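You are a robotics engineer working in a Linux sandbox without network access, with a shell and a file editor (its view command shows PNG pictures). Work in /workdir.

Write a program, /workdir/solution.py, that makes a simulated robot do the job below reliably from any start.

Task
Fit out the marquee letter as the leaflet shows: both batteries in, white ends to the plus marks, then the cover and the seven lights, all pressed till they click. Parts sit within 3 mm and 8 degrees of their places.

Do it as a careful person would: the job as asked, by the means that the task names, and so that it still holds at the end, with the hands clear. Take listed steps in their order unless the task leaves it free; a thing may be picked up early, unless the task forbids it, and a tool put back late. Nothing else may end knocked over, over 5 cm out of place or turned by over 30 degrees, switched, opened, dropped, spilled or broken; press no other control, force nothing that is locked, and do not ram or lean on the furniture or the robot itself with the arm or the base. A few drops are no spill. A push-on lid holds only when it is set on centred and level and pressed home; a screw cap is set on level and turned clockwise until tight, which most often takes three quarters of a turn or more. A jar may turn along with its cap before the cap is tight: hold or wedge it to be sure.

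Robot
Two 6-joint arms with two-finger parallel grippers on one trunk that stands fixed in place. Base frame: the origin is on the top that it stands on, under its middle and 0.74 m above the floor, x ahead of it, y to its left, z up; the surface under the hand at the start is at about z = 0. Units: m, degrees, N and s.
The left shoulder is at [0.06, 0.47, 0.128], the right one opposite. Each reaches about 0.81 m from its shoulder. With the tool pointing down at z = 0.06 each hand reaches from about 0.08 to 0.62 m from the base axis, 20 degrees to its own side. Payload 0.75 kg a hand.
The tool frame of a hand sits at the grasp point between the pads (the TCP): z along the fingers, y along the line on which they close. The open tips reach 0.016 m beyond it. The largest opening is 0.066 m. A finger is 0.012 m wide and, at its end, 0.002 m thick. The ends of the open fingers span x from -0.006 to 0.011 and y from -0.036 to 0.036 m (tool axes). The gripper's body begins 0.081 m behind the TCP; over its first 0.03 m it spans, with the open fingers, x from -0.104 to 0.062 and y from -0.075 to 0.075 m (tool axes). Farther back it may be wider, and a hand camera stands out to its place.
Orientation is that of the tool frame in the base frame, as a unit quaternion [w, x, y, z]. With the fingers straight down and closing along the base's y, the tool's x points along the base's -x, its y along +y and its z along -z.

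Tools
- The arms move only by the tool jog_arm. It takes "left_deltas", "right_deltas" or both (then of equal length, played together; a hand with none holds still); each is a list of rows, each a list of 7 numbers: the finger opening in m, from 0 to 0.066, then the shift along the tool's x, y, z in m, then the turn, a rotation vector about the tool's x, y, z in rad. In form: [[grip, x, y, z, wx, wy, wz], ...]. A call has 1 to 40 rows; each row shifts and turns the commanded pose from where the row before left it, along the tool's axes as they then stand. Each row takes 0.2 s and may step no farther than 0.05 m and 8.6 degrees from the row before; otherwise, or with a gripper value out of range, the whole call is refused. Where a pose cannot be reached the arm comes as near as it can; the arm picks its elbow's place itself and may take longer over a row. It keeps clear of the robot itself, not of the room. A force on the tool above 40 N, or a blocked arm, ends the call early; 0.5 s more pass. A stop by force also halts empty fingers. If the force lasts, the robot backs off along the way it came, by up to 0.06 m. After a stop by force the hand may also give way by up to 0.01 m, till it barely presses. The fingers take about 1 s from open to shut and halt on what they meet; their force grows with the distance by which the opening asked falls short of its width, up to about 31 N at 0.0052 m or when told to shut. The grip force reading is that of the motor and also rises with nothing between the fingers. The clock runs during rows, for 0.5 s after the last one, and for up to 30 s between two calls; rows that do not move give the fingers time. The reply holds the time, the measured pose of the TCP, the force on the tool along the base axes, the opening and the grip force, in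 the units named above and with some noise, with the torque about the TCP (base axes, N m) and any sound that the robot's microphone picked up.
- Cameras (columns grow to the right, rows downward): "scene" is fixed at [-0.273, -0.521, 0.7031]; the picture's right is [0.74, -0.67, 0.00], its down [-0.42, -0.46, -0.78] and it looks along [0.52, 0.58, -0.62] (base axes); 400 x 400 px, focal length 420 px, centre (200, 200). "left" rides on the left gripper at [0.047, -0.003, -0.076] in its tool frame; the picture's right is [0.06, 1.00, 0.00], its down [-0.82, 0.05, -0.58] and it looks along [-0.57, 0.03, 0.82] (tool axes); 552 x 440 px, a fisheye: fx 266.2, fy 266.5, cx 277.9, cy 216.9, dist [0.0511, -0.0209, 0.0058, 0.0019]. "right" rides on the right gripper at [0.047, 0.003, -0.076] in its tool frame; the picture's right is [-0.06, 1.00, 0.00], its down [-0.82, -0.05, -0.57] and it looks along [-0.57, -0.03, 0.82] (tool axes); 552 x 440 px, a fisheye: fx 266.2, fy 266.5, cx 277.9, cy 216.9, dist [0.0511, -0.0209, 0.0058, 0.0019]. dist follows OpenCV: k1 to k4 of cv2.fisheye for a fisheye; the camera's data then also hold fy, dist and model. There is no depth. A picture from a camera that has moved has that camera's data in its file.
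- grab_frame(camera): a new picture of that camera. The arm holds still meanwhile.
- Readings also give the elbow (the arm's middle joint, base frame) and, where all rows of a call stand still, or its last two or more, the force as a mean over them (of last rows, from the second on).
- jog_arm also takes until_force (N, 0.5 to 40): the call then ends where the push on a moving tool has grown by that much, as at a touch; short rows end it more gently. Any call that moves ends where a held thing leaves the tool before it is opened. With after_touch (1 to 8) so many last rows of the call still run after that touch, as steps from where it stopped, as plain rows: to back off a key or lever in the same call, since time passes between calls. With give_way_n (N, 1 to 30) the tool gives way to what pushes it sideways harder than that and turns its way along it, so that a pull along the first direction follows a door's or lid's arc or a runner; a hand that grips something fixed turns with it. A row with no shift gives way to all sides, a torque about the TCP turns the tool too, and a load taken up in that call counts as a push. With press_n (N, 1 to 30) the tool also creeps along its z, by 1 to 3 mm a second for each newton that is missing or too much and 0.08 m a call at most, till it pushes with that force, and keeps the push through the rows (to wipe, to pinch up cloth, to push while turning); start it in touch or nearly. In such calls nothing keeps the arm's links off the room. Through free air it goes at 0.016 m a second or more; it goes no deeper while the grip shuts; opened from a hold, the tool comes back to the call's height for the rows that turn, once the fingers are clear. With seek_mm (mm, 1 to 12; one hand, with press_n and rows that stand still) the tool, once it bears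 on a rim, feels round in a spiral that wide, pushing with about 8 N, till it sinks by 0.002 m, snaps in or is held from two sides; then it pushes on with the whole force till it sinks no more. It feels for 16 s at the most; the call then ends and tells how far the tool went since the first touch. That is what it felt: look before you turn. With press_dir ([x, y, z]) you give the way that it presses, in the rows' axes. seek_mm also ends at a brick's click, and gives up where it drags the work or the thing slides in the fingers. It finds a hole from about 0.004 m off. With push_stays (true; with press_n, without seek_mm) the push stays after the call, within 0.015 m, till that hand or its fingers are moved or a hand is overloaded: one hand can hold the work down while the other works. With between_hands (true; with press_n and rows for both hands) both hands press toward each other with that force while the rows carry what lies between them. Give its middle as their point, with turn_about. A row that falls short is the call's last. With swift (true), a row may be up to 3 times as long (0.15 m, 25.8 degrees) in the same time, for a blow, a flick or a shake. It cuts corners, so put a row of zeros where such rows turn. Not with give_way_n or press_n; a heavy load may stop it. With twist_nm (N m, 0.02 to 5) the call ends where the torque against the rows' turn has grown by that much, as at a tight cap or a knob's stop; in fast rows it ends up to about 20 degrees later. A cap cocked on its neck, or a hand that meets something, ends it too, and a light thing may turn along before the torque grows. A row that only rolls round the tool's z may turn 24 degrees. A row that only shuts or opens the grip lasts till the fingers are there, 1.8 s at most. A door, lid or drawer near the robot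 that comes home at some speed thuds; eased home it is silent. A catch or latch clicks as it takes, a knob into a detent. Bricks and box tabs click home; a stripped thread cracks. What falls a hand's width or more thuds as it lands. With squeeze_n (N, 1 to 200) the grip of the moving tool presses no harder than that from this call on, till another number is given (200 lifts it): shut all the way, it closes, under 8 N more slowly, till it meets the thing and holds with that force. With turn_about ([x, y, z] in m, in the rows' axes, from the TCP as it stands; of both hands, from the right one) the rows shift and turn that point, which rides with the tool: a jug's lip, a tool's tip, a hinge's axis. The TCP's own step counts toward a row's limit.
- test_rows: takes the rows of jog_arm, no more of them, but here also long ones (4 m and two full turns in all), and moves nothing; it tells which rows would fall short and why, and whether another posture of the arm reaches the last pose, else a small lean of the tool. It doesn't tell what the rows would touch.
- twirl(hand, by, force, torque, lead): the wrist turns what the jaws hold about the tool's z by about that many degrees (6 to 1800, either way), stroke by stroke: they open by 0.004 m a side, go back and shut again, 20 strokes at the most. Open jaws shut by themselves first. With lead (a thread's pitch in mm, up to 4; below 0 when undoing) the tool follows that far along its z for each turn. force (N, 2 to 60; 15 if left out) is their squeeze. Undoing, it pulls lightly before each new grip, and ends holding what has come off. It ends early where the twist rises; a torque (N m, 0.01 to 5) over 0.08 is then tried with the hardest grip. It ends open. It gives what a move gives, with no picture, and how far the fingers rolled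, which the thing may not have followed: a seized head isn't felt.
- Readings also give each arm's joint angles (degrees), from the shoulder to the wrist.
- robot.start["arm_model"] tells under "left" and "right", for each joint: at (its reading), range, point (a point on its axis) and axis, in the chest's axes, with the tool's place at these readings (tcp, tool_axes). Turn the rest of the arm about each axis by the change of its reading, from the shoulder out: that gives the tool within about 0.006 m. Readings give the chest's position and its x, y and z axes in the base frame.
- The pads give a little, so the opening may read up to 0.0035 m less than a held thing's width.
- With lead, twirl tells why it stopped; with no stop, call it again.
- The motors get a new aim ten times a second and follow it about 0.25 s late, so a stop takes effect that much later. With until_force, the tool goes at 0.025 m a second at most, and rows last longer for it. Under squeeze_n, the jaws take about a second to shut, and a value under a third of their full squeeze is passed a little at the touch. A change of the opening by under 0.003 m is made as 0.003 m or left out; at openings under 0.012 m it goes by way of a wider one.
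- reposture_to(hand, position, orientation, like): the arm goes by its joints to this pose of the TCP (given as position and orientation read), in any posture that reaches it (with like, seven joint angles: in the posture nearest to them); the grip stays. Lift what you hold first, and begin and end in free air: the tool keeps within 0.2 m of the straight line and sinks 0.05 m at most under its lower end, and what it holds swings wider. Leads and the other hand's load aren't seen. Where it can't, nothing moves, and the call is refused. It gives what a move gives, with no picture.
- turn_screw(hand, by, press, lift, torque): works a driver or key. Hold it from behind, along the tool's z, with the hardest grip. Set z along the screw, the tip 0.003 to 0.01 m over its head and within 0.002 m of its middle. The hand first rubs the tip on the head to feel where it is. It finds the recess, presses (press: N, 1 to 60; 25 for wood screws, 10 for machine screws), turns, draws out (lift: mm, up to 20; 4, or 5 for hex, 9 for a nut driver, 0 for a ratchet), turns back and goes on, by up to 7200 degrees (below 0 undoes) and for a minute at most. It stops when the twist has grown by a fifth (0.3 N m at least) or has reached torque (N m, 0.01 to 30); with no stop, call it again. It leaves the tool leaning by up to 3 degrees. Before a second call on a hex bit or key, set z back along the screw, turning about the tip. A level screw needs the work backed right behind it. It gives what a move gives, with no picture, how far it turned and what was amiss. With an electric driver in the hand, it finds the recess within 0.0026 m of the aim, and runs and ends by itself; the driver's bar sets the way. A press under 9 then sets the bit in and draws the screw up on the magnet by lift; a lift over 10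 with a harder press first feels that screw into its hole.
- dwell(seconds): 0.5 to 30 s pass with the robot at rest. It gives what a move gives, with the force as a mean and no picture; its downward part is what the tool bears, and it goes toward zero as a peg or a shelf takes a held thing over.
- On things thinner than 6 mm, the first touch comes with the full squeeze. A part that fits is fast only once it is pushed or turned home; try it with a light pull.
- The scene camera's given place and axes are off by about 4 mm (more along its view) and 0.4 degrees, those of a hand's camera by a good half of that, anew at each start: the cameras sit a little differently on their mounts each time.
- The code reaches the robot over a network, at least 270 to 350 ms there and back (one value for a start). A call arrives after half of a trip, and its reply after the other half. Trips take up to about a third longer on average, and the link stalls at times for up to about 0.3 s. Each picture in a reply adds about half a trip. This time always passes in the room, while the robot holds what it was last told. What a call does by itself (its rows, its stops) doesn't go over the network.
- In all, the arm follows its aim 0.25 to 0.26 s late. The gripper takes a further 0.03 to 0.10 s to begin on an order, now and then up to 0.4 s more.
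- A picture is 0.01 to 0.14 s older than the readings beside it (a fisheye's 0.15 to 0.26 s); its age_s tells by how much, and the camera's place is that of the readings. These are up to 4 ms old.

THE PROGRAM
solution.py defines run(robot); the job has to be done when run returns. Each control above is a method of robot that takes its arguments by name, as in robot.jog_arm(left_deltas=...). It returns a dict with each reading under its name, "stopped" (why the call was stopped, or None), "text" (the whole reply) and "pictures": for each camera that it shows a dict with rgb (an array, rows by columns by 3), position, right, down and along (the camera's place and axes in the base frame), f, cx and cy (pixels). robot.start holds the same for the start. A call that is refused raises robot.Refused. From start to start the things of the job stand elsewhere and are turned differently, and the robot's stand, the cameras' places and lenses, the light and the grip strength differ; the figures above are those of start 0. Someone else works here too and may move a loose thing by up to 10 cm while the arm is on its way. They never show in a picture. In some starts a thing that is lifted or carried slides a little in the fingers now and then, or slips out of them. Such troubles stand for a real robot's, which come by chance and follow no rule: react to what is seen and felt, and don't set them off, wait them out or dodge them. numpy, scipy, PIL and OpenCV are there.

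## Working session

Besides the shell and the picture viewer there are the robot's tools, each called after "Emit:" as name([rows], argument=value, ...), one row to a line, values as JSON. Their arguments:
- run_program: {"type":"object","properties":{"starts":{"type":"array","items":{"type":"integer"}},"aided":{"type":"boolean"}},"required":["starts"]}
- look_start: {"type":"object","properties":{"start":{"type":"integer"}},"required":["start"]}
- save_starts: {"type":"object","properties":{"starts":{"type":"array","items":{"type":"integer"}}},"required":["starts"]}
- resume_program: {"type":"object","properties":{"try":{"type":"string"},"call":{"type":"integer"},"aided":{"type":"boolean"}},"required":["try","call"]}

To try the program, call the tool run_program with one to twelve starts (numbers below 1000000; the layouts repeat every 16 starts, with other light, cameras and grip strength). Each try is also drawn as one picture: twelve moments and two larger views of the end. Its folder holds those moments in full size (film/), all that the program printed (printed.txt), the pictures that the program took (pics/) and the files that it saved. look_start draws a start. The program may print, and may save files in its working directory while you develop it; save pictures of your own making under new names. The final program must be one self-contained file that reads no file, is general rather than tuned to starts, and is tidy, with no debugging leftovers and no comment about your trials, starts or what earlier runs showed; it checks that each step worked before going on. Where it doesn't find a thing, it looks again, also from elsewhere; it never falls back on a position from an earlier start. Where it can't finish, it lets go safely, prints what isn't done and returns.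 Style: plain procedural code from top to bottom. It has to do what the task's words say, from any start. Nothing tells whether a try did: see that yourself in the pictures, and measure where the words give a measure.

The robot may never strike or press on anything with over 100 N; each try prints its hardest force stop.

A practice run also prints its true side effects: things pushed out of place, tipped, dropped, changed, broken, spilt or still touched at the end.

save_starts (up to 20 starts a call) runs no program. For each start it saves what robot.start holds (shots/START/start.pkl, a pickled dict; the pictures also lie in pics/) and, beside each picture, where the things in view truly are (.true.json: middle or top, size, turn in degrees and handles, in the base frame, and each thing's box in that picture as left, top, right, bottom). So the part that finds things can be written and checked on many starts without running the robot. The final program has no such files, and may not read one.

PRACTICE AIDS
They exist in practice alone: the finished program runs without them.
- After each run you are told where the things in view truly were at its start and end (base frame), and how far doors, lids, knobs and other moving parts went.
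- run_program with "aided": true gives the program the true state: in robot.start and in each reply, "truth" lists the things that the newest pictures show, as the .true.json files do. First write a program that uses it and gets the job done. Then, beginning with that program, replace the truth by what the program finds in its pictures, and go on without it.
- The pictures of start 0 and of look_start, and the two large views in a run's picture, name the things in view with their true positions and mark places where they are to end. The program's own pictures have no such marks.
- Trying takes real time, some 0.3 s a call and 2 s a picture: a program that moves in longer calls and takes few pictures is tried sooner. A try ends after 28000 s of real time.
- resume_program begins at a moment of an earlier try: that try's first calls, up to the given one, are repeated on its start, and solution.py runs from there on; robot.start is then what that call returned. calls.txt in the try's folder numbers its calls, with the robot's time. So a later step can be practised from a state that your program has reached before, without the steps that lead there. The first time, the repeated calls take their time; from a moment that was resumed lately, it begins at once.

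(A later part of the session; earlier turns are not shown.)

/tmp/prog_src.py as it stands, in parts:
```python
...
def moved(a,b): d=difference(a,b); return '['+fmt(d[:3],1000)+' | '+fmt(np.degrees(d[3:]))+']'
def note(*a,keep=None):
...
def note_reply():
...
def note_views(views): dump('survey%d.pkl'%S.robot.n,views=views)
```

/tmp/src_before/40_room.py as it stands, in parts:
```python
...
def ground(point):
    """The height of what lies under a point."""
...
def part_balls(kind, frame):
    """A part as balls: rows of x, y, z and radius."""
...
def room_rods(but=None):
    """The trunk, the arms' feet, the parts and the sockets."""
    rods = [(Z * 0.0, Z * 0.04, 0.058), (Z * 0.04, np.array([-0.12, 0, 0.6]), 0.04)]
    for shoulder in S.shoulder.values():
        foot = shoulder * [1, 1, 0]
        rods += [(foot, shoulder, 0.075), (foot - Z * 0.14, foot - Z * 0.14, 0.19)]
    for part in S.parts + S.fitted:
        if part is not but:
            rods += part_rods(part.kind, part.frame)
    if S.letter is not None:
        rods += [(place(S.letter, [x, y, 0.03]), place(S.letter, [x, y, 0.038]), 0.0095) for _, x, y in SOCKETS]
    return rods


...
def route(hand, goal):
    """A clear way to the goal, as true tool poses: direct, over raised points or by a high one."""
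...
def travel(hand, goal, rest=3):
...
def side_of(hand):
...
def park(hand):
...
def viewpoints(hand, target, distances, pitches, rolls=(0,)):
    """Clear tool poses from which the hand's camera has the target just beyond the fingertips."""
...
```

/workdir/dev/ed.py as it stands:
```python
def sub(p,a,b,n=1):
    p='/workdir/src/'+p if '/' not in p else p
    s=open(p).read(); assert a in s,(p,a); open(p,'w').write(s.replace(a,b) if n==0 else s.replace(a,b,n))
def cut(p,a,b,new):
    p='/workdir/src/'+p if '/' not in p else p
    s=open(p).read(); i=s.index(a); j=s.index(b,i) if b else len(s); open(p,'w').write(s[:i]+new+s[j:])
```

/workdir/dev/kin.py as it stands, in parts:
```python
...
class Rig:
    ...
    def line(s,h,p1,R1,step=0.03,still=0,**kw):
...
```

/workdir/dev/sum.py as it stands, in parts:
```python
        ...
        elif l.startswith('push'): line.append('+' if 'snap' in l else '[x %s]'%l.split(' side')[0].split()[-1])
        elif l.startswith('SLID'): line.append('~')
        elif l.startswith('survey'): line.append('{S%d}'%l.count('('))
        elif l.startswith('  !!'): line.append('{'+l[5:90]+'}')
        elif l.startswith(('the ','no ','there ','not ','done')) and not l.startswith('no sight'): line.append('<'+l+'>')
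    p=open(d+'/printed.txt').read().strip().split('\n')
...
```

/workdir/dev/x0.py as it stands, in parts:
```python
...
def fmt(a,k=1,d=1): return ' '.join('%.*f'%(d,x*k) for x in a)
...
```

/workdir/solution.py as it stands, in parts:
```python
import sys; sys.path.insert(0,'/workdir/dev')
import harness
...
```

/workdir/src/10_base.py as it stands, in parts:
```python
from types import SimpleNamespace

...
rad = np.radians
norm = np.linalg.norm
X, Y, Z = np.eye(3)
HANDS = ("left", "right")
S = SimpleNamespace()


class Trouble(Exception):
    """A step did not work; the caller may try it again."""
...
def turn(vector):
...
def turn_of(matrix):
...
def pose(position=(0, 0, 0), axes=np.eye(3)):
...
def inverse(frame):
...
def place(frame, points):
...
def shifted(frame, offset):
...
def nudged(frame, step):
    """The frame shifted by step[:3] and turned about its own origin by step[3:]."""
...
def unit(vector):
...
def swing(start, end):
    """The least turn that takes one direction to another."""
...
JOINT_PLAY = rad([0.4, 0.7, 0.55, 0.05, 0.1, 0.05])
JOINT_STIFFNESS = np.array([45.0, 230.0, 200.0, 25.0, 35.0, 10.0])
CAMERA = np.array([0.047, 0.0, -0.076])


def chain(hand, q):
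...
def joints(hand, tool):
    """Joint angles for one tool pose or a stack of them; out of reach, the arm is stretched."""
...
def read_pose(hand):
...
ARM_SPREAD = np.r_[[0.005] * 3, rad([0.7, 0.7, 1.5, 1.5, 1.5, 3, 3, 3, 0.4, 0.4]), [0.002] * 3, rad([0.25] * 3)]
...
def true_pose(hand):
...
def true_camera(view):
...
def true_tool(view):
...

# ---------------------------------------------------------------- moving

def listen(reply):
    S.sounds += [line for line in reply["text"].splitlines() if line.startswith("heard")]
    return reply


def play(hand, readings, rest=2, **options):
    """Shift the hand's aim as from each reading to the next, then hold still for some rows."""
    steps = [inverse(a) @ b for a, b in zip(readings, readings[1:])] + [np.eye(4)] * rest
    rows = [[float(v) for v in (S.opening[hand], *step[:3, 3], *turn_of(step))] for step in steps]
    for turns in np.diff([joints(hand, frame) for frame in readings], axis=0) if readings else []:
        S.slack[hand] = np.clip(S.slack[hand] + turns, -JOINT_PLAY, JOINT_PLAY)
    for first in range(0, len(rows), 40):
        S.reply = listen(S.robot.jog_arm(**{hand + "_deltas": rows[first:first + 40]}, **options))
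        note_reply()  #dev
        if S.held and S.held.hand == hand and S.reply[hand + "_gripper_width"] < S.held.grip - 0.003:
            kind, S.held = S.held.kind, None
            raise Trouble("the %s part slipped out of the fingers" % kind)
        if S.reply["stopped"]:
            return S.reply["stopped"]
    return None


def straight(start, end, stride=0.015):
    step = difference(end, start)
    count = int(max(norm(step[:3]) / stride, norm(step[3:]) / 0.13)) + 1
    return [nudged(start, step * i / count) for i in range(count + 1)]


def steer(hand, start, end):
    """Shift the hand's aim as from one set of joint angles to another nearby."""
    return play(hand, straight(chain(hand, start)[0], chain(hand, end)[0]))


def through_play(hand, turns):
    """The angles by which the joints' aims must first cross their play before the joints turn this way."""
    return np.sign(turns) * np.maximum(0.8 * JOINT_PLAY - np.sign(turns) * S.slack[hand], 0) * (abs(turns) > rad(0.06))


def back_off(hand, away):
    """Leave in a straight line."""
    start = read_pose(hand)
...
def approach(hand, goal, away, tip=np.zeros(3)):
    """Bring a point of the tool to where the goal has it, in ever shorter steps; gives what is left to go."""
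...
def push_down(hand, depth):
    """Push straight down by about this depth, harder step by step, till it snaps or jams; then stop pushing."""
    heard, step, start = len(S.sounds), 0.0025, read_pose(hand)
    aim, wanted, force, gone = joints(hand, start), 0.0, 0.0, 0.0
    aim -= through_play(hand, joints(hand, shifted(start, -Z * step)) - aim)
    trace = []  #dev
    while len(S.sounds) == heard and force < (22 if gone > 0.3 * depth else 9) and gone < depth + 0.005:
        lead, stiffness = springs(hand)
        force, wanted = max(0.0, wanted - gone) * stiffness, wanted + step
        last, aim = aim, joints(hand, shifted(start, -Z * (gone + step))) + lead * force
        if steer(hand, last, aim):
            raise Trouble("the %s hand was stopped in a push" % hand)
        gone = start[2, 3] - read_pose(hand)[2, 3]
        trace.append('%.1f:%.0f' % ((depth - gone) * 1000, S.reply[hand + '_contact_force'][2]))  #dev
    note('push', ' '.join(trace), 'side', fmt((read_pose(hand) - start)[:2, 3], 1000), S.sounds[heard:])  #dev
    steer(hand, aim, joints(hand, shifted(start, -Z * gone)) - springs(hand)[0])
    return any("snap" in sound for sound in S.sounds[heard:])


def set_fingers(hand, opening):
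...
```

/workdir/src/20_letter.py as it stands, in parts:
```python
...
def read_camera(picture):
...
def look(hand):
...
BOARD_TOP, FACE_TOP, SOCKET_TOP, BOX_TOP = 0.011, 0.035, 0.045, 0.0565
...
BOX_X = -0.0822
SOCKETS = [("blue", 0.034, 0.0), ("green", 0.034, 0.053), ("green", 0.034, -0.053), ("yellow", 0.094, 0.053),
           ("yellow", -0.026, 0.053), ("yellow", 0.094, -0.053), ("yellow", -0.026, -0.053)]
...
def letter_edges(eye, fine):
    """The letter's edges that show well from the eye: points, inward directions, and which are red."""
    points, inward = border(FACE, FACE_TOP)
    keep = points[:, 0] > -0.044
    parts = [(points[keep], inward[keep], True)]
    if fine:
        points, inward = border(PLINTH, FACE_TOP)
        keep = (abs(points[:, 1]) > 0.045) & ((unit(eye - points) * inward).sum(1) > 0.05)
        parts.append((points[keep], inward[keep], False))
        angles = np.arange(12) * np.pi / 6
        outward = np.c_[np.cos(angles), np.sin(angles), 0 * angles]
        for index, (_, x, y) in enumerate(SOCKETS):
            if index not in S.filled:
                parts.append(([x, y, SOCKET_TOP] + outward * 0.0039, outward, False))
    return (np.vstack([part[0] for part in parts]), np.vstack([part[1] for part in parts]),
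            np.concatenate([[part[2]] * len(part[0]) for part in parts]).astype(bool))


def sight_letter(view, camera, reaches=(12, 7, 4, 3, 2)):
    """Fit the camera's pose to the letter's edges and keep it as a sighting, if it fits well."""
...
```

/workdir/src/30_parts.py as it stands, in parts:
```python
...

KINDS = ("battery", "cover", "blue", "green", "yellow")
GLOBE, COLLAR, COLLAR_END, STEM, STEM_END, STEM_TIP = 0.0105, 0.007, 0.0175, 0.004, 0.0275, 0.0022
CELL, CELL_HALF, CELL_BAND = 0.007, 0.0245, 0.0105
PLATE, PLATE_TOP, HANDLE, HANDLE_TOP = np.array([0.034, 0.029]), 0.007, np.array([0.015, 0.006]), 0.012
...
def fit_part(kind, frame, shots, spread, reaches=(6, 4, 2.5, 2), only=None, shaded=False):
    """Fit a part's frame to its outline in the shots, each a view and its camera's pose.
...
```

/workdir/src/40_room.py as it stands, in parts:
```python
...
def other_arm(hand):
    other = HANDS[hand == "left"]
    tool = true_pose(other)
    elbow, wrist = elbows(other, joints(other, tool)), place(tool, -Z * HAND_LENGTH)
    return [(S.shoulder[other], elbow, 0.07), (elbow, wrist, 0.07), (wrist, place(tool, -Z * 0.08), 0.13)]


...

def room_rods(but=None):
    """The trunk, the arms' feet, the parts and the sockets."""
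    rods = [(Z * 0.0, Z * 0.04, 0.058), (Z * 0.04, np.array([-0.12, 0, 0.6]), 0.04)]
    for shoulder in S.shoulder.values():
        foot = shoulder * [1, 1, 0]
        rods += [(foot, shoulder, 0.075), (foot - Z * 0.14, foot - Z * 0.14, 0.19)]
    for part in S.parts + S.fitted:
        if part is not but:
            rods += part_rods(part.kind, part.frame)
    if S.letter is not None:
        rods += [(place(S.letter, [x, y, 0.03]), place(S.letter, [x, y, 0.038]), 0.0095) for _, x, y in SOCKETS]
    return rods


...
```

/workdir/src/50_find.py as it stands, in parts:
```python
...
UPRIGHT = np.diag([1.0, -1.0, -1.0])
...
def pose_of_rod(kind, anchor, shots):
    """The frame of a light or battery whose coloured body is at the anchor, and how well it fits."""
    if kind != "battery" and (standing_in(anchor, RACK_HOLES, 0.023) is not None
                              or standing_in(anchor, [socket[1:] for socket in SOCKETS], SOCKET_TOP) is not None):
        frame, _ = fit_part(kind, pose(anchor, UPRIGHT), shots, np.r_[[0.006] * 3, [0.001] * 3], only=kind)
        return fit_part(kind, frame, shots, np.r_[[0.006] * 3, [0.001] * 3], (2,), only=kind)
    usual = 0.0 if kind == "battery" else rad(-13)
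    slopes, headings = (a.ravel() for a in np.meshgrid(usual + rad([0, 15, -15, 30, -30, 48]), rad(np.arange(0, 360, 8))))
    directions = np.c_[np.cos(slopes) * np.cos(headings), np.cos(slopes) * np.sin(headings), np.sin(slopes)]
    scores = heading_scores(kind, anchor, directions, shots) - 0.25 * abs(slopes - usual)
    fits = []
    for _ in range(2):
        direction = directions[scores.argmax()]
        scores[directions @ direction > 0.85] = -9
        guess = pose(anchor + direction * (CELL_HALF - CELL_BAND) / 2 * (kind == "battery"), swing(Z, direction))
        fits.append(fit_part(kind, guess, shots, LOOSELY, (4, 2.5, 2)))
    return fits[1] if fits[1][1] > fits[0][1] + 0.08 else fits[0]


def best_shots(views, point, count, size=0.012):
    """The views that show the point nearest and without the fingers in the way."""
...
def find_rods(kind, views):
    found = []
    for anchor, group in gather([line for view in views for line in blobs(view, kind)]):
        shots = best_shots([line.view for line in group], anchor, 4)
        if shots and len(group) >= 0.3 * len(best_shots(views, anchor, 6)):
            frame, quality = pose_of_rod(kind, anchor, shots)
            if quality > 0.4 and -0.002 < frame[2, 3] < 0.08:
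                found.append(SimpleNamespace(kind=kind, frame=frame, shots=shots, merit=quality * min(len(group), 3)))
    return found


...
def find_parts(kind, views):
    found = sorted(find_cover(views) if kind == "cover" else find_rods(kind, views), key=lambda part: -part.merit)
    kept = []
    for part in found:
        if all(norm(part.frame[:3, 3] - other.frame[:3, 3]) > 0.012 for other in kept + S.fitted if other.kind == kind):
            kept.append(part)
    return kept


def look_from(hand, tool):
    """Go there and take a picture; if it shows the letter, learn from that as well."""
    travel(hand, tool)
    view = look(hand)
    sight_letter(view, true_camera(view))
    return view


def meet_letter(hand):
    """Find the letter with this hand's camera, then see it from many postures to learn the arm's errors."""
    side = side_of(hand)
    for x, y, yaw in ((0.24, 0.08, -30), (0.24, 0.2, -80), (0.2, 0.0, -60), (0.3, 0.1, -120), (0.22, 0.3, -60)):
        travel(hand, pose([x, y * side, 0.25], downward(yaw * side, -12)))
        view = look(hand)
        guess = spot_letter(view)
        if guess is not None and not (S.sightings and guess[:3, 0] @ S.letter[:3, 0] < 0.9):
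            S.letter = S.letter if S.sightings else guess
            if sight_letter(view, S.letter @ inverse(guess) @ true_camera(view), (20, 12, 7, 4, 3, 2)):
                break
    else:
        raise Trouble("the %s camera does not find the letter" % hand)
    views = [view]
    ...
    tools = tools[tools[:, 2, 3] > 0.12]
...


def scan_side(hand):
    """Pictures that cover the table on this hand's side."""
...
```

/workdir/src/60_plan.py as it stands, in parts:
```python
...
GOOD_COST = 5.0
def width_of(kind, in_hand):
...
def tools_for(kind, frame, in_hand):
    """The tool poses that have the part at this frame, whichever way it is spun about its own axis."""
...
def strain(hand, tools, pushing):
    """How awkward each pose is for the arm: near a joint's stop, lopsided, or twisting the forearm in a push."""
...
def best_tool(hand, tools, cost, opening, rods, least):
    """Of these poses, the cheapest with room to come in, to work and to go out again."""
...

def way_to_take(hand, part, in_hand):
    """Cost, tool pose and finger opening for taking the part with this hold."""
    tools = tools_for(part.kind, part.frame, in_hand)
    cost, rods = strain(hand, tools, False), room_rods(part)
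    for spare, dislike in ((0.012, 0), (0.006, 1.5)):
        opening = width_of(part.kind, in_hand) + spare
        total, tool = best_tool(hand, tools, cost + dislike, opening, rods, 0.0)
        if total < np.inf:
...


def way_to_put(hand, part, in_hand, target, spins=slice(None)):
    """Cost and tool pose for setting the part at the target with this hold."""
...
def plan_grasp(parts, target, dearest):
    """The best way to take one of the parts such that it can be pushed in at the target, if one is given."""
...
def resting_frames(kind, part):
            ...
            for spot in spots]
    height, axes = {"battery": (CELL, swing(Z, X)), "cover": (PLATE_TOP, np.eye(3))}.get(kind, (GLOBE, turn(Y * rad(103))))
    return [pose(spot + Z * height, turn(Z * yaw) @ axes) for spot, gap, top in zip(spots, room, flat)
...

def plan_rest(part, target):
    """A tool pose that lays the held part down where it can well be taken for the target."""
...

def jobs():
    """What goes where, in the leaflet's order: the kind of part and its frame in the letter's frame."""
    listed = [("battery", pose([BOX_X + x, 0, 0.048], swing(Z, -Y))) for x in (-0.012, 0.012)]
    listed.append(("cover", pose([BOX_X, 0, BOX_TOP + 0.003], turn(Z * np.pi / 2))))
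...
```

```bash
cd /workdir; cat > /tmp/e.py <<'E'
import sys; sys.path.insert(0,'/workdir/dev')
from ed import *
# base
sub('10_base.py','''# ---------------------------------------------------------------- moving
''','''# ---------------------------------------------------------------- moving

def other_hand(hand):
    return HANDS[hand == "left"]

''')
cut('10_base.py','def listen(reply):','def straight','''def listen(reply):
    S.sounds += [line for line in reply["text"].splitlines() if line.startswith("heard")]
    return reply


def heard(sound, since):
    return any(sound in line for line in S.sounds[since:])


def jog(hand, steps, **options):
    rows = [[float(v) for v in (S.opening[hand], *step[:3, 3], *turn_of(step))] for step in steps]
    S.reply = listen(S.robot.jog_arm(**{hand + "_deltas": rows}, **options))
    note_reply()  #dev
    return S.reply["stopped"]


def check_grip(hand, stopped):
    """After a stop or a change in the fingers' opening, see whether they still hold their part."""
    part = S.held
    if part and part.hand == hand and (stopped or S.reply[hand + "_gripper_width"] < part.grip - 0.003):
        jog(hand, [np.eye(4)] * 4)
        part.grip = S.reply[hand + "_gripper_width"]
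        if part.grip < 0.003:
            S.held = None
            raise Trouble("the %s slipped out of the fingers" % NAMES[part.kind])


def play(hand, readings, rest=2, **options):
    """Shift the hand's aim as from each reading to the next, then hold still for some rows; tells of a stop."""
    for before, after in zip(readings, readings[1:]):
        S.slack[hand] = np.clip(S.slack[hand] + joints(hand, after) - joints(hand, before), -JOINT_PLAY, JOINT_PLAY)
    steps = [inverse(a) @ b for a, b in zip(readings, readings[1:])] + [np.eye(4)] * rest
    for first in range(0, len(steps), 40):
        stopped = jog(hand, steps[first:first + 40], **options)
        check_grip(hand, stopped)
        if stopped:
            return True
    return False


''')
sub('10_base.py','heard, step, start = len(S.sounds)','sounds, step, start = len(S.sounds)')
sub('10_base.py','while len(S.sounds) == heard and','while not heard("snap", sounds) and')
sub('10_base.py','1000), S.sounds[heard:])','1000), S.sounds[sounds:])')
sub('10_base.py','''    return any("snap" in sound for sound in S.sounds[heard:])''','''    return heard("snap", sounds)''')
sub('10_base.py','''HANDS = ("left", "right")
''','''HANDS = ("left", "right")
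NAMES = {"battery": "battery", "cover": "cover", "blue": "blue light", "green": "green light", "yellow": "yellow light"}
''')
sub('30_parts.py','''KINDS = ("battery", "cover", "blue", "green", "yellow")
''','')
# letter
sub('20_letter.py','''        for index, (_, x, y) in enumerate(SOCKETS):
            if index not in S.filled:
                parts.append(([x, y, SOCKET_TOP] + outward * 0.0039, outward, False))
''','''        for job in S.jobs:
            if job.kind in LIGHTS and not job.done:
                parts.append(([*job.spot[:2, 3], SOCKET_TOP] + outward * 0.0039, outward, False))
''')
sub('10_base.py','''HANDS = ("left", "right")
''','''HANDS = ("left", "right")
LIGHTS = ("blue", "green", "yellow")
''')
# room
sub('40_room.py','''    other = HANDS[hand == "left"]
''','''    other = other_hand(hand)
''')
sub('40_room.py','''def room_rods(but=None):''','''def fitted_parts():
    return [SimpleNamespace(kind=job.kind, frame=S.letter @ job.spot) for job in S.jobs if job.done]


def room_rods(but=None):''')
sub('40_room.py','S.parts + S.fitted','S.parts + fitted_parts()')
# find
sub('50_find.py','kept + S.fitted','kept + fitted_parts()')
sub('50_find.py','usual = 0.0 if kind == "battery" else rad(-13)','usual = 0.0 if kind == "battery" else LIGHT_SLOPE')
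sub('30_parts.py','''CELL, CELL_HALF''','''LIGHT_SLOPE = rad(-12.5)
CELL, CELL_HALF''')
sub('50_find.py','frame=frame, shots=shots, merit=quality * min','frame=frame, merit=quality * min')
cut('50_find.py','def look_from(hand, tool):','def meet_letter','')
cut('50_find.py','def scan_side(hand):','','''def look_at(hand, targets, distance):
    """A picture of each target from high above it; those that show the letter teach the arm's errors too."""
    views = []
    for target in targets:
        tools = viewpoints(hand, target, (distance,), (-20, -5, 10))
        if len(tools):
            effort = abs(joints(hand, tools) - joints(hand, read_pose(hand))).sum(1) * 0.15 - tools[:, 2, 3] * 30
            tool = next((tool for tool in tools[np.argsort(effort)[:4]] if route(hand, tool)), None)
            if tool is not None:
                travel(hand, tool)
                views.append(look(hand))
                sight_letter(views[-1], true_camera(views[-1]))
    return views


def survey():
    """Look over the whole table with both hands, each time from somewhat other places, and find the parts."""
    targets = np.array([(0.37, 0.17, 0), (0.33, 0.33, 0), (0.21, 0.33, 0), (0.23, 0.2, 0), (0.1, 0.2, 0)])
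    if S.surveys:
        targets = np.vstack([targets, (0.17, 0.04, 0), (0.33, 0.03, 0)]) + turn(Z * 2.4 * S.surveys) @ X * 0.04
    views = []
    for hand in HANDS[::-1]:
        park(other_hand(hand))
        S.opening[hand] = WIDEST
        if hand not in S.calibrated:
            views += meet_letter(hand)
            S.calibrated.append(hand)
        views += look_at(hand, targets * [1, side_of(hand), 1] + Z * BOARD_TOP, (0.28, 0.28, 0.22)[S.surveys % 3])
    S.parts = [part for kind in NAMES if any(job.kind == kind and not job.done for job in S.jobs) for part in find_parts(kind, views)]
    S.surveys, S.surveyed = S.surveys + 1, True
    note('survey', [(part.kind[:3], fmt(part.frame[:3, 3], 1000, 0)) for part in S.parts])  #dev
    note_views(views)  #dev
''')
sub('10_base.py','''CAMERA = np.array([0.047, 0.0, -0.076])
''','''CAMERA = np.array([0.047, 0.0, -0.076])
WIDEST = 0.066
''')
# plan
sub('60_plan.py','''    cost, rods = strain(hand, tools, False), room_rods(part)
''','''    cost, rods = strain(hand, tools, False), room_rods(part)
    for tried in S.tried:
        cost += 2.5 * (alike(tools, tried) & (norm(tools[:, :3, 3] - tried[:3, 3], axis=1) < 0.008))
''')
sub('60_plan.py','''def way_to_take(''','''def alike(tools, tool):
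    """Which of the poses are turned by less than 13 degrees from the one."""
    return np.einsum("nij,ij->n", tools[:, :3, :3], tool[:3, :3]) > 2.95


def way_to_take(''')
sub('60_plan.py','(GLOBE, turn(Y * rad(103)))','(GLOBE, turn(Y * (np.pi / 2 - LIGHT_SLOPE)))')
cut('60_plan.py','\n\ndef jobs():','','')
E
python /tmp/e.py; cat > src/70_handle.py <<'E'


# ---------------------------------------------------------------- handling a part

def without(parts, part):
    return [other for other in parts if other is not part]


def see_in_hand(part, twist=0.012):
    """Measure how the held part, which may have twisted by that much, sits in the fingers.

    Gives the picture and how well the part's outline fits.
    """
    view = look(part.hand)
    shots = [(view, inverse(true_tool(view)) @ true_camera(view))]
    frame, quality = fit_part(part.kind, part.in_hand, shots, np.r_[0.0015, 0.001, 0.0015, 0.04, twist, 0.04], shaded=True)
    note('in hand %.2f' % quality, moved(frame, part.in_hand), keep=(view, shots[0][1], part.kind, frame, part.in_hand, S.robot.truth, S.letter))  #dev
    if quality < 0.75:
        slid = [nudged(part.in_hand, np.array([x, 0, z, 0, angle, 0])) for angle in (0, 0.25, -0.25)
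                for x, z in ((0, 0), (0.004, 0), (-0.004, 0), (0, 0.004))]
        fits = [fit_part(part.kind, guess, shots, np.r_[0.003, 0.001, 0.003, 0.04, 0.2, 0.04], shaded=True) for guess in slid]
        frame, quality = max(fits + [(frame, quality + 0.15)], key=lambda fit: fit[1])
        quality -= 0.15 * all(frame is not other for other, _ in fits)
        if any(frame is other for other, _ in fits): note('SLID %.2f' % quality, moved(frame, part.in_hand))  #dev
    if quality > 0.4:
        part.in_hand = frame
    return view, quality


def see_lying(hand, part, shift, yaw):
    """Fit a part anew that may have shifted and swung by that much; gives how well its outline fits."""
    view = look(hand)
    frame, quality = fit_part(part.kind, part.frame, [(view, true_camera(view))], np.r_[[shift] * 3, 0.015, 0.015, yaw], shaded=True)
    note('refit %.2f' % quality, moved(frame, part.frame), keep=(view, true_camera(view), part.kind, frame))  #dev
    part.frame = frame
    return quality


def take(grasp):
    """Check that the part is still there, grip it, lift it and see how it sits in the fingers."""
    hand, part, name = grasp.hand, grasp.part, NAMES[grasp.part.kind]
    hold, away = inverse(part.frame) @ grasp.tool, -grasp.tool[:3, 2] * 0.05
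    S.tried.append(grasp.tool)
    park(other_hand(hand))
    S.opening[hand] = grasp.opening
    travel(hand, shifted(grasp.tool, away))
    if see_lying(hand, part, 0.0012, 0.05) < 0.45:
        raise Trouble("the %s is not where it was seen" % name)
    if norm(approach(hand, part.frame @ hold, away * 0.8)) > 0.004:
        back_off(hand, away)
        raise Trouble("the fingers did not get round the %s" % name)
    part.hand, part.in_hand = hand, inverse(true_pose(hand)) @ part.frame
    part.grip = set_fingers(hand, 0.0)
    note('grip %.1f' % (part.grip * 1000))  #dev
    if not -0.0045 < part.grip - width_of(part.kind, grasp.in_hand) < 0.003:
        set_fingers(hand, grasp.opening)
        back_off(hand, away)
        raise Trouble("the fingers missed the %s" % name)
    part.in_hand[1, 3] = grasp.in_hand[1, 3]
    S.held, S.parts = part, without(S.parts, part)
    back_off(hand, Z * 0.05)
    if see_in_hand(part)[1] < 0.4:
        raise Trouble("the %s cannot be made out in the fingers" % name)


def release(spare):
    """Open the fingers a little and draw them away from the part."""
    part, S.held = S.held, None
    tool = true_pose(part.hand)
    part.frame = tool @ part.in_hand
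    S.parts.append(part)
    set_fingers(part.hand, width_of(part.kind, part.in_hand) + spare)
    back_off(part.hand, -tool[:3, 2] * 0.05)


def lay_down(target):
    """Lay the held part on the board, so that it can be taken for the target in a better way."""
    part = S.held
    tool = plan_rest(part, target)
    if tool is None:
        raise Trouble("there is no room to lay the %s down" % NAMES[part.kind])
    travel(part.hand, shifted(tool, Z * 0.035))
    approach(part.hand, tool, Z * 0.03)
    release(0.008)
    if see_lying(part.hand, part, 0.002, 0.15) < 0.6:
        raise Trouble("the %s did not stay where it was laid" % NAMES[part.kind])


def let_go(target):
    """Put the held part down in any case: on a free place if there is one, else on what is below it."""
    try:
        lay_down(target)
    except Trouble as trouble:
        print(trouble)
    if S.held:
        hand = S.held.hand
        balls = part_balls(S.held.kind, true_pose(hand) @ S.held.in_hand)
        height = min(ball[2] - ball[3] - ground(ball[:3]) for ball in balls)
        play(hand, straight(read_pose(hand), shifted(read_pose(hand), -Z * max(height, 0)), 0.005), until_force=12)
        release(0.008)


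def misfit(kind, frame, target):
    """How far a part is beside its place, how far above it, and by what angle it is turned from it."""
    offset = frame[:3, 3] - target[:3, 3]
    angle = np.arccos(np.clip(frame[:3, 2] @ target[:3, 2], -1, 1))
    if kind == "cover":
        angle = max(angle, np.arccos(min(1.0, abs(frame[:3, 0] @ target[:3, 0]))))
    return norm(offset[:2]), offset[2], angle


def is_started(part, target):
    """Whether the part lies in the mouth of its place, so that a push from above takes it home."""
    beside, above, angle = misfit(part.kind, part.frame, target)
    if part.kind == "cover":
        return beside < 0.0025 and above < 0.003 and angle < rad(3.5)
    return beside < 0.003 and above < 0.007 and angle < rad(12)


def looks_seated(job, views):
    """Whether the pictures show the job's part in its place."""
    target = S.letter @ job.spot
    shots = best_shots(views, target[:3, 3], 3, 0.004)
    if not shots:
        return False
    frame, quality = fit_part(job.kind, target, shots, np.repeat((0.002, 0.05), 3), shaded=True)
    beside, above, angle = misfit(job.kind, frame, target)
    note('seated %.2f' % quality, fmt((beside, above), 1000), '%.0f' % np.degrees(angle), keep=(*shots[0], job.kind, frame))  #dev
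    return quality > 0.35 and beside < 0.004 and above < 0.003 and angle < rad(8)


def place_seen(view, spot):
    """Where a part's place is, by this picture if it shows the letter well enough."""
    if sight_letter(view, true_camera(view), (7, 4, 3, 2)):
        seen = true_camera(view) @ inverse(S.sightings[-1].seen_from) @ spot
        note('local', moved(seen, S.letter @ spot))  #dev
        return pose(seen[:3, 3], (S.letter @ spot)[:3, :3])
    note('no sighting')  #dev
    return S.letter @ spot


def push_in(hand, kind, tool, target):
    """Bring the part's lowest point to just above its place and push; tells whether it snapped."""
    gap = {"battery": 0.0075, "cover": 0.007}.get(kind, 0.011)
    tip = place(inverse(tool) @ target, Z * STEM_END * (kind in LIGHTS))
    left = approach(hand, shifted(tool, Z * gap), Z * (0.035 - gap), tip)
    return norm(left[:2]) < 0.003 and push_down(hand, gap - left[2])


def set_in(spot):
    """Set the held part in its place and push it till it snaps; if it only gets started, leave it there.

    What the camera judges least well is the distance, so further tries go a little nearer and farther.
    """
    part, hand = S.held, S.held.hand
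    for farther in (0.0, 0.0, 0.002, -0.002):
        tool = way_to_put(hand, part, part.in_hand, S.letter @ spot)[1]
        if tool is None:
            break
        # From a little to the side, the cover hides the box, which is as dark as itself.
        travel(hand, shifted(tool, Z * 0.037 + tool[:3, 0] * 0.018 * (part.kind == "cover")))
        view, quality = see_in_hand(part)
        target = place_seen(view, spot)
        tool = way_to_put(hand, part, part.in_hand, target, alike(tools_for(part.kind, target, part.in_hand), tool))[1]
        note('put', None if tool is None else fmt(np.degrees(joints(hand, tool)), 1, 0) + ' z ' + fmt(tool[:3, 2], 1, 2))  #dev
        if tool is None or quality < 0.4:
            continue
        offset = unit((tool[:3, :3] @ -CAMERA) * [1, 1, 0]) * farther
        snapped = push_in(hand, part.kind, shifted(tool, offset), shifted(target, offset))
        if not snapped:
            see_in_hand(part, 0.05)
        part.frame = true_pose(hand) @ part.in_hand
        if snapped or is_started(part, target):
            release(0.003)
            return snapped
        back_off(hand, Z * 0.03)
    lay_down(S.letter @ spot)
    return False


def press_home(part, spot):
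    """Push a part that is started in its place home with the fingertips; tells whether it snapped."""
    opening, depth = 0.006, 0.016 + {"battery": 0.0063, "cover": HANDLE_TOP}.get(part.kind, 0.01)
    axes = {"battery": [swing(Z, X), swing(Z, -X)], "cover": [UPRIGHT]}.get(part.kind, [np.eye(3)])
    tools = np.concatenate([tools_for(part.kind, S.letter @ spot, pose([0.0015, 0, depth], turn(Y * rad(pitch)) @ turned))
                            for turned in axes for pitch in (0, -10, 10)])
    ways = {hand: best_tool(hand, tools, strain(hand, tools, True) + 100 * (1 + tools[:, 2, 2]), opening, room_rods(part), -0.001)
            for hand in HANDS}
    part.hand = hand = min(HANDS, key=lambda side: ways[side][0])
    tool = ways[hand][1]
    if tool is None:
        raise Trouble("no hand can press on the %s" % NAMES[part.kind])
    note('===== press', hand, 'call', S.robot.n)  #dev
    park(other_hand(hand))
    S.opening[hand] = opening
    travel(hand, shifted(tool, Z * 0.045))
    target = place_seen(look(hand), spot)
    snapped = push_in(hand, part.kind, shifted(tool, (target - S.letter @ spot)[:3, 3]), target)
    back_off(hand, Z * 0.05)
    set_fingers(hand, 0.04)
    return snapped
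E
cat > src/80_run.py <<'E'


# ---------------------------------------------------------------- the job

def list_jobs():
    """What goes where, in the leaflet's order; a spot is the part's frame in the letter's frame."""
    listed = [("battery", pose([BOX_X + x, 0, 0.048], swing(Z, -Y))) for x in (-0.012, 0.012)]
    listed.append(("cover", pose([BOX_X, 0, BOX_TOP + 0.003], turn(Z * np.pi / 2))))
    listed += [(kind, pose([x, y, SOCKET_TOP + COLLAR_END + 0.0009], UPRIGHT)) for kind, x, y in SOCKETS]
    return [SimpleNamespace(kind=kind, spot=spot, done=False, snapped=False, presses=0) for kind, spot in listed]


def begin(robot):
    S.robot, S.reply, S.sounds, S.jobs = robot, robot.start, [], list_jobs()
    S.letter, S.sightings, S.calibrated = None, [], []
    S.parts, S.held, S.tried, S.surveys, S.surveyed = [], None, [], 0, False
    chest = pose(robot.start["chest position"], np.array(robot.start["chest axes"]).T)
    S.shoulder = {hand: place(chest, robot.start["arm_model"][hand]["point"][1]) for hand in HANDS}
    S.mount = {hand: inverse(read_pose(hand)) @ read_camera(robot.start["pictures"][hand]) for hand in HANDS}
    S.errors = {hand: np.zeros(len(ARM_SPREAD)) for hand in HANDS}
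    S.opening = {hand: WIDEST for hand in HANDS}
    S.slack = {hand: np.zeros(6) for hand in HANDS}


def bring(job, parts, dearest):
    """Take the handiest part and set it in, or lay it down anew if it lies badly; gives it and whether it snapped."""
    target = S.letter @ job.spot
    direct = plan_grasp(parts, target, dearest)
    grasp = direct or plan_grasp(parts, None, np.inf)
    if grasp is None:
        raise Trouble("no %s can be gripped" % NAMES[job.kind])
    note('=====', job.kind, grasp.hand, 'cost %.1f' % grasp.cost, 'direct' if direct else 'RELAY', 'call', S.robot.n)  #dev
    take(grasp)
    if direct:
        return grasp.part, set_in(job.spot)
    lay_down(target)
    return grasp.part, False


def try_job(job, dearest):
    """One try at a job: it is done once its part has snapped in and is seen in its place."""
    parts, sounds = [part for part in S.parts if part.kind == job.kind], len(S.sounds)
    started = [part for part in parts if is_started(part, S.letter @ job.spot)]
    if not parts:
        raise Trouble("no %s is to be seen" % NAMES[job.kind])
    if started and job.presses < 2:
        part, job.presses = started[0], job.presses + 1
        job.snapped |= press_home(part, job.spot)
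    else:
        job.snapped, job.presses = False, 0
        part, job.snapped = bring(job, parts, dearest)
    if heard("pop", sounds) and "snap" not in S.sounds[-1]:
        job.snapped = False
        raise Trouble("a part was heard to come loose")
    if job.snapped:
        if not looks_seated(job, [look(part.hand)]) and not (started and job.presses):
            raise Trouble("the %s snapped but is not seen in its place" % NAMES[job.kind])
        job.done, S.parts = True, without(S.parts, part)


def do_job(job):
    """Try till the job is done, looking the table over anew after any trouble."""
    for attempt in range(10):
        try:
            if not S.surveyed:
                survey()
            try_job(job, GOOD_COST + attempt)
        except Trouble as trouble:
            print(trouble)
            S.surveyed = False
            if S.held:
                let_go(S.letter @ job.spot)
        if job.done:
            return
    raise Trouble("the %s would not go in" % NAMES[job.kind])


def inspect():
    """Look at the finished letter; the cover and the lights count as done only where they are seen in place."""
    park("left")
    S.opening["right"] = WIDEST
    views = look_at("right", place(S.letter, [(0.04, -0.04, FACE_TOP), (0.04, 0.04, FACE_TOP), (-0.06, 0, FACE_TOP)]), 0.2)
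    for job in S.jobs:
        if job.kind != "battery" and not looks_seated(job, views):
            job.done, job.presses, S.surveyed = False, 0, False


def finish():
    """Let go, take both hands clear and tell what is not done."""
    for hand in HANDS:
        try:
            if S.held:
                let_go(S.letter @ next(job.spot for job in S.jobs if not job.done))
            park(hand)
        except (Trouble, S.robot.Refused) as trouble:
            print(trouble)
    missing = [NAMES[job.kind] for job in S.jobs if not job.done]
    print("not fitted: " + ", ".join(missing) if missing else "all parts are fitted")


def run(robot):
    begin(robot)
    try:
        for job in S.jobs:
            do_job(job)
        inspect()
        for job in S.jobs:
            if not job.done:
                do_job(job)
    except (Trouble, robot.Refused) as trouble:
        print(trouble)
    finish()
E
cat > dev/build.py <<'E'
import glob,re
lines=[l for f in sorted(glob.glob('/workdir/src/[0-9]*.py')) for l in open(f) if not l.rstrip().endswith('#dev')]
open('/workdir/solution.py','w').write(''.join(lines)); compile(''.join(lines),'solution.py','exec'); print(len(lines),'lines')
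E
cat > src/00_head.py <<'E'
"""Fit out the marquee letter: two batteries, their cover and seven lights, each pressed till it snaps.

The hand cameras first see the letter from many postures, which gives its place and the arms' errors.
Each part is then found by its colour and outline, gripped, measured in the fingers and pushed home.
"""
E
python dev/build.py; python -m pyflakes solution.py 2>&1 | head
```

```text
1565 lines
python3.13: No module named pyflakes
```

```bash
cd /workdir; cat > /tmp/e.py <<'E'
import sys; sys.path.insert(0,'/workdir/dev')
from ed import *
sub('10_base.py','from types import','import re\nfrom types import')
cut('10_base.py','def listen(reply):','def jog(','''def listen(reply):
    """Keep the sounds of parts that go home or come out again."""
    for line in reply["text"].splitlines():
        if line.startswith("heard"):
            S.sounds += re.findall("snap|pop", line)
    return reply


''')
sub('10_base.py','while not heard("snap", sounds) and','while "snap" not in S.sounds[sounds:] and')
sub('10_base.py','''    return heard("snap", sounds)
''','')
sub('40_room.py','''        if part is not but:''','''        if but is None or norm(part.frame[:3, 3] - but.frame[:3, 3]) > 0.008:''')
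sub('40_room.py','''"""The trunk, the arms' feet, the parts and the sockets."""''','''"""The trunk, the arms' feet, the sockets, and the parts but one."""''')
cut('70_handle.py','        slid = [nudged','    if quality > 0.4:','''        guesses = [nudged(part.in_hand, np.array([x, 0, z, 0, angle, 0])) for angle in (0, 0.25, -0.25)
                   for x, z in ((0, 0), (0.004, 0), (-0.004, 0), (0, 0.004))]
        slid = max((fit_part(part.kind, guess, shots, np.r_[0.003, 0.001, 0.003, 0.04, 0.2, 0.04], shaded=True)
                    for guess in guesses), key=lambda fit: fit[1])
        if slid[1] > quality + 0.15:
            frame, quality = slid
            note('SLID %.2f' % quality, moved(frame, part.in_hand))  #dev
''')
sub('70_handle.py','''and push; tells whether it snapped."""
    gap =''','''and, if it gets there, push."""
    gap =''')
sub('70_handle.py','''    return norm(left[:2]) < 0.003 and push_down(hand, gap - left[2])
''','''    if norm(left[:2]) < 0.003:
        push_down(hand, gap - left[2])


def has_snapped():
    return S.sounds[-1:] == ["snap"]
''')
cut('70_handle.py','        snapped = push_in(hand, part.kind, shifted(tool, offset)','def press_home','''        push_in(hand, part.kind, shifted(tool, offset), shifted(target, offset))
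        if not has_snapped():
            see_in_hand(part, 0.05)
        part.frame = true_pose(hand) @ part.in_hand
        if has_snapped() or is_started(part, target):
            release(0.003)
            return
        back_off(hand, Z * 0.03)
    lay_down(S.letter @ spot)


''')
cut('70_handle.py','def press_home','','''def press_home(job):
    """Push the part in the job's place home with the fingertips; tells whether they came to rest on it."""
    kind, part = job.kind, SimpleNamespace(frame=S.letter @ job.spot)
    opening, depth = 0.006, 0.016 + {"battery": 0.0063, "cover": HANDLE_TOP}.get(kind, 0.01)
    axes = {"battery": [swing(Z, X), swing(Z, -X)], "cover": [UPRIGHT]}.get(kind, [np.eye(3)])
    tools = np.concatenate([tools_for(kind, part.frame, pose([0.0015, 0, depth], turn(Y * rad(pitch)) @ turned))
                            for turned in axes for pitch in (0, -10, 10)])
    ways = {hand: best_tool(hand, tools, strain(hand, tools, True) + 100 * (1 + tools[:, 2, 2]), opening, room_rods(part), -0.001)
            for hand in HANDS}
    hand = min(HANDS, key=lambda side: ways[side][0])
    tool = ways[hand][1]
    if tool is None:
        raise Trouble("no hand can press on the %s" % NAMES[kind])
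    note('===== press', hand, 'call', S.robot.n)  #dev
    park(other_hand(hand))
    S.opening[hand] = opening
    travel(hand, shifted(tool, Z * 0.045))
    target = place_seen(look(hand), job.spot)
    tool = shifted(tool, (target - part.frame)[:3, 3])
    push_in(hand, kind, tool, target)
    rests = abs(true_pose(hand)[2, 3] - tool[2, 3]) < 0.004
    back_off(hand, Z * 0.05)
    return rests
''')
sub('70_handle.py','''def looks_seated(job, views):''','''def looks_seated(job, views):''')
sub('80_run.py','done=False, snapped=False, presses=0)','done=False, sounds=[], presses=0)')
cut('80_run.py','def bring(','def finish','''def bring(job, parts, dearest):
    """Take the handiest part and set it in, or lay it down anew if it lies badly; gives the hand that did it."""
    target = S.letter @ job.spot
    direct = plan_grasp(parts, target, dearest)
    grasp = direct or plan_grasp(parts, None, np.inf)
    if grasp is None:
        raise Trouble("no %s can be gripped" % NAMES[job.kind])
    note('=====', job.kind, grasp.hand, 'cost %.1f' % grasp.cost, 'direct' if direct else 'RELAY', 'call', S.robot.n)  #dev
    take(grasp)
    if direct:
        set_in(job.spot)
    else:
        lay_down(target)
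    return grasp.hand


def try_job(job, dearest):
    """One try at a job: it is done once its part has snapped in and is seen or felt in its place."""
    target = S.letter @ job.spot
    parts = [part for part in S.parts if part.kind == job.kind]
    if has_snapped() or (job.presses < 2 and any(is_started(part, target) for part in parts)):
        job.presses += 1
        in_place = press_home(job)
        if has_snapped() and not in_place:
            S.sounds.clear()
            raise Trouble("the %s is not in its place" % NAMES[job.kind])
    elif parts:
        job.presses = 0
        hand = bring(job, parts, dearest)
        in_place = has_snapped() and looks_seated(job, [look(hand)])
    else:
        raise Trouble("no %s is to be seen" % NAMES[job.kind])
    job.done = in_place and has_snapped()
    if job.done:
        S.parts = [part for part in S.parts if norm(part.frame[:3, 3] - target[:3, 3]) > 0.012]
    elif S.sounds[-1:] == ["pop"] and job.presses == 0:
        raise Trouble("a part was heard to come loose")


def do_job(job):
    """Try till the job is done, looking the table over anew after any trouble."""
    S.sounds = job.sounds
    for attempt in range(10):
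        try:
            if not S.surveyed:
                survey()
            try_job(job, GOOD_COST + attempt)
        except Trouble as trouble:
            print(trouble)
            S.surveyed = False
            if S.held:
                let_go(S.letter @ job.spot)
        if job.done:
            return
    raise Trouble("the %s would not go in" % NAMES[job.kind])


def inspect():
    """Look at the finished letter; a part that is not seen in its place, or may have come loose, is not done."""
    park("left")
    S.opening["right"] = WIDEST
    views = look_at("right", place(S.letter, [(0.04, -0.04, FACE_TOP), (0.04, 0.04, FACE_TOP), (-0.06, 0, FACE_TOP)]), 0.2)
    loosened = any("pop" in job.sounds for job in S.jobs)
    for job in S.jobs:
        if job.kind != "battery" and (loosened or not looks_seated(job, views)):
            job.done = False


''')
sub('/workdir/dev/sum.py',"elif l.startswith('SLID')","elif l.startswith('seated'):\n            w=l.split()\n            if float(w[1])<.45 or float(w[2])>3 or float(w[3])>2 or float(w[4])>6: line.append('(%s)'%l)\n        elif l.startswith('approach'):\n            w=l.split()\n            if max(abs(float(x)) for x in w[2:5])>2: line.append('(%s)'%l)\n        elif l.startswith('SLID')")
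sub('/workdir/dev/sum.py',"'not ','done'","'not ','all ','a part'")
E
python /tmp/e.py; python dev/build.py; cat > dev/lint.py <<'E'
import ast,builtins,re,collections
src=open('/workdir/solution.py').read(); t=ast.parse(src)
top=set()
for n in t.body:
    if isinstance(n,(ast.FunctionDef,ast.ClassDef)): top.add(n.name)
    elif isinstance(n,(ast.Import,ast.ImportFrom)): top|={a.asname or a.name for a in n.names}
    else: top|={x.id for x in ast.walk(n) if isinstance(x,ast.Name) and isinstance(x.ctx,ast.Store)}
used=collections.Counter(x.id for x in ast.walk(t) if isinstance(x,ast.Name) and isinstance(x.ctx,ast.Load))
print('unused',[n for n in top if not used[n]])
for f in t.body:
    if isinstance(f,ast.FunctionDef):
        st={x.id for x in ast.walk(f) if isinstance(x,ast.Name) and isinstance(x.ctx,ast.Store)}|{a.arg for a in ast.walk(f) if isinstance(a,ast.arg)}|{x.name for x in ast.walk(f) if isinstance(x,(ast.FunctionDef,ast.ExceptHandler)) and x is not f and x.name}
        ld={x.id for x in ast.walk(f) if isinstance(x,ast.Name) and isinstance(x.ctx,ast.Load)}
        a=ld-st-top-set(dir(builtins)); b=st-ld-{'_'}; c=st&top
        if a or b or c: print(f.name,'undefined',a,'unread',b,'shadows',c)
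A=[(x.attr,isinstance(x.ctx,ast.Store)) for x in ast.walk(t) if isinstance(x,ast.Attribute) and isinstance(x.value,ast.Name) and x.value.id=='S']
print('S',{a for a,s in A if s}^{a for a,s in A if not s},'longest',max(map(len,src.split('\n'))))
E
python dev/lint.py
```

```text
1576 lines
unused ['run']
read_pose undefined set() unread set() shadows {'y', 'x'}
straight undefined set() unread set() shadows {'i'}
sample undefined set() unread set() shadows {'i'}
blind_spots undefined set() unread set() shadows {'outline', 'y', 'x'}
find_edges undefined set() unread set() shadows {'i'}
spot_letter undefined set() unread set() shadows {'y', 'i', 'x'}
chosen undefined set() unread set() shadows {'outline'}
cover_outline undefined set() unread {'kind'} shadows set()
ground undefined set() unread set() shadows {'y', 'x'}
part_rods undefined set() unread set() shadows {'y'}
hand_balls undefined set() unread set() shadows {'y', 'i', 'x'}
room_distance undefined set() unread set() shadows {'y', 'x'}
room_rods undefined set() unread set() shadows {'y', 'x'}
by_joints undefined set() unread set() shadows {'i'}
standing_in undefined set() unread set() shadows {'y', 'x'}
meet_letter undefined set() unread set() shadows {'y', 'x'}
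holds undefined set() unread set() shadows {'x'}
resting_frames undefined set() unread set() shadows {'y', 'x'}
see_in_hand undefined set() unread set() shadows {'x'}
list_jobs undefined set() unread set() shadows {'y', 'x'}
S set() longest 144
```

```bash
cd /workdir && ls && ls dev src && cat dev/use.sh && cat dev/x8.py && cat dev/x0.py && wc -l src/*
```

```text
dev
pics
runs
shots
show.py
solution.py
src
start0
v
dev:
__pycache__
ba.pkl
ba.py
build.py
ed.py
err.py
harness.py
kin.py
lag.py
lag2.py
lag3.py
lag4.py
lag5.py
lag6.py
lag7.py
lag8.py
lint.py
off.py
sum.py
t_aim.py
t_cover.py
t_ctl.py
t_find.py
t_hand.py
t_plan.py
t_shape.py
t_truth.py
use.sh
vis.py
x0.py
x1.py
x2.py
x3.py
x4.py
x5.py
x6.py
x7.py
x8.py
x9.py

src:
00_head.py
10_base.py
20_letter.py
30_parts.py
40_room.py
50_find.py
60_plan.py
70_handle.py
80_run.py
#!/bin/bash
# make solution.py a logging wrapper round src/*.py plus an optional extra file
cat > /workdir/solution.py <<EOT
import sys; sys.path.insert(0,'/workdir/dev')
import harness
def run(robot):
    out=open('out.txt','w',buffering=1); sys.stdout=out
    ns=harness.load(''.join(open('/workdir/dev/'+f).read() for f in '$*'.split()))
    ns['run'](harness.Logger(robot))
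EOT
_run=run
def run(robot):
    try: _run(robot)
    finally: dump('state.pkl')
import pickle
np.set_printoptions(precision=2,suppress=True,linewidth=200)
KEEP=[]
def dump(name,**kw):
    pickle.dump(dict({k:v for k,v in vars(S).items() if k!='robot'},**kw),open(name,'wb'))
def resume(robot,run,name='state.pkl'):
    d=pickle.load(open(f'/workdir/runs/{run}/{name}','rb')); views=d.pop('views',[])
    for k,v in d.items(): setattr(S,k,v)
    for v in views: v.blind=blind_spots(v)
    S.robot,S.reply,S.sounds=robot,robot.start,[]
    return views
def fmt(a,k=1,d=1): return ' '.join('%.*f'%(d,x*k) for x in a)
def moved(a,b): d=difference(a,b); return '['+fmt(d[:3],1000)+' | '+fmt(np.degrees(d[3:]))+']'
def note(*a,keep=None):
    if keep is not None:
        with open('keep.pkl','ab') as f: pickle.dump(keep,f)
        KEEP.append(0); a=a+('k%d'%(len(KEEP)-1),)
    print(*a)
def note_reply():
    r=S.reply; t='|'.join(l[:110] for l in r['text'].split('\n') if not l.startswith(('t:','left_','right_','chest','left joints','right joints','stops so','heard: snap')))
    if t or r['stopped']: print('  !! call',S.robot.n,r['stopped'],t)
def note_views(views): dump('survey%d.pkl'%S.robot.n,views=views)
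    5 src/00_head.py
  322 src/10_base.py
  207 src/20_letter.py
  127 src/30_parts.py
  206 src/40_room.py
  254 src/50_find.py
  149 src/60_plan.py
  208 src/70_handle.py
  117 src/80_run.py
 1595 total
```

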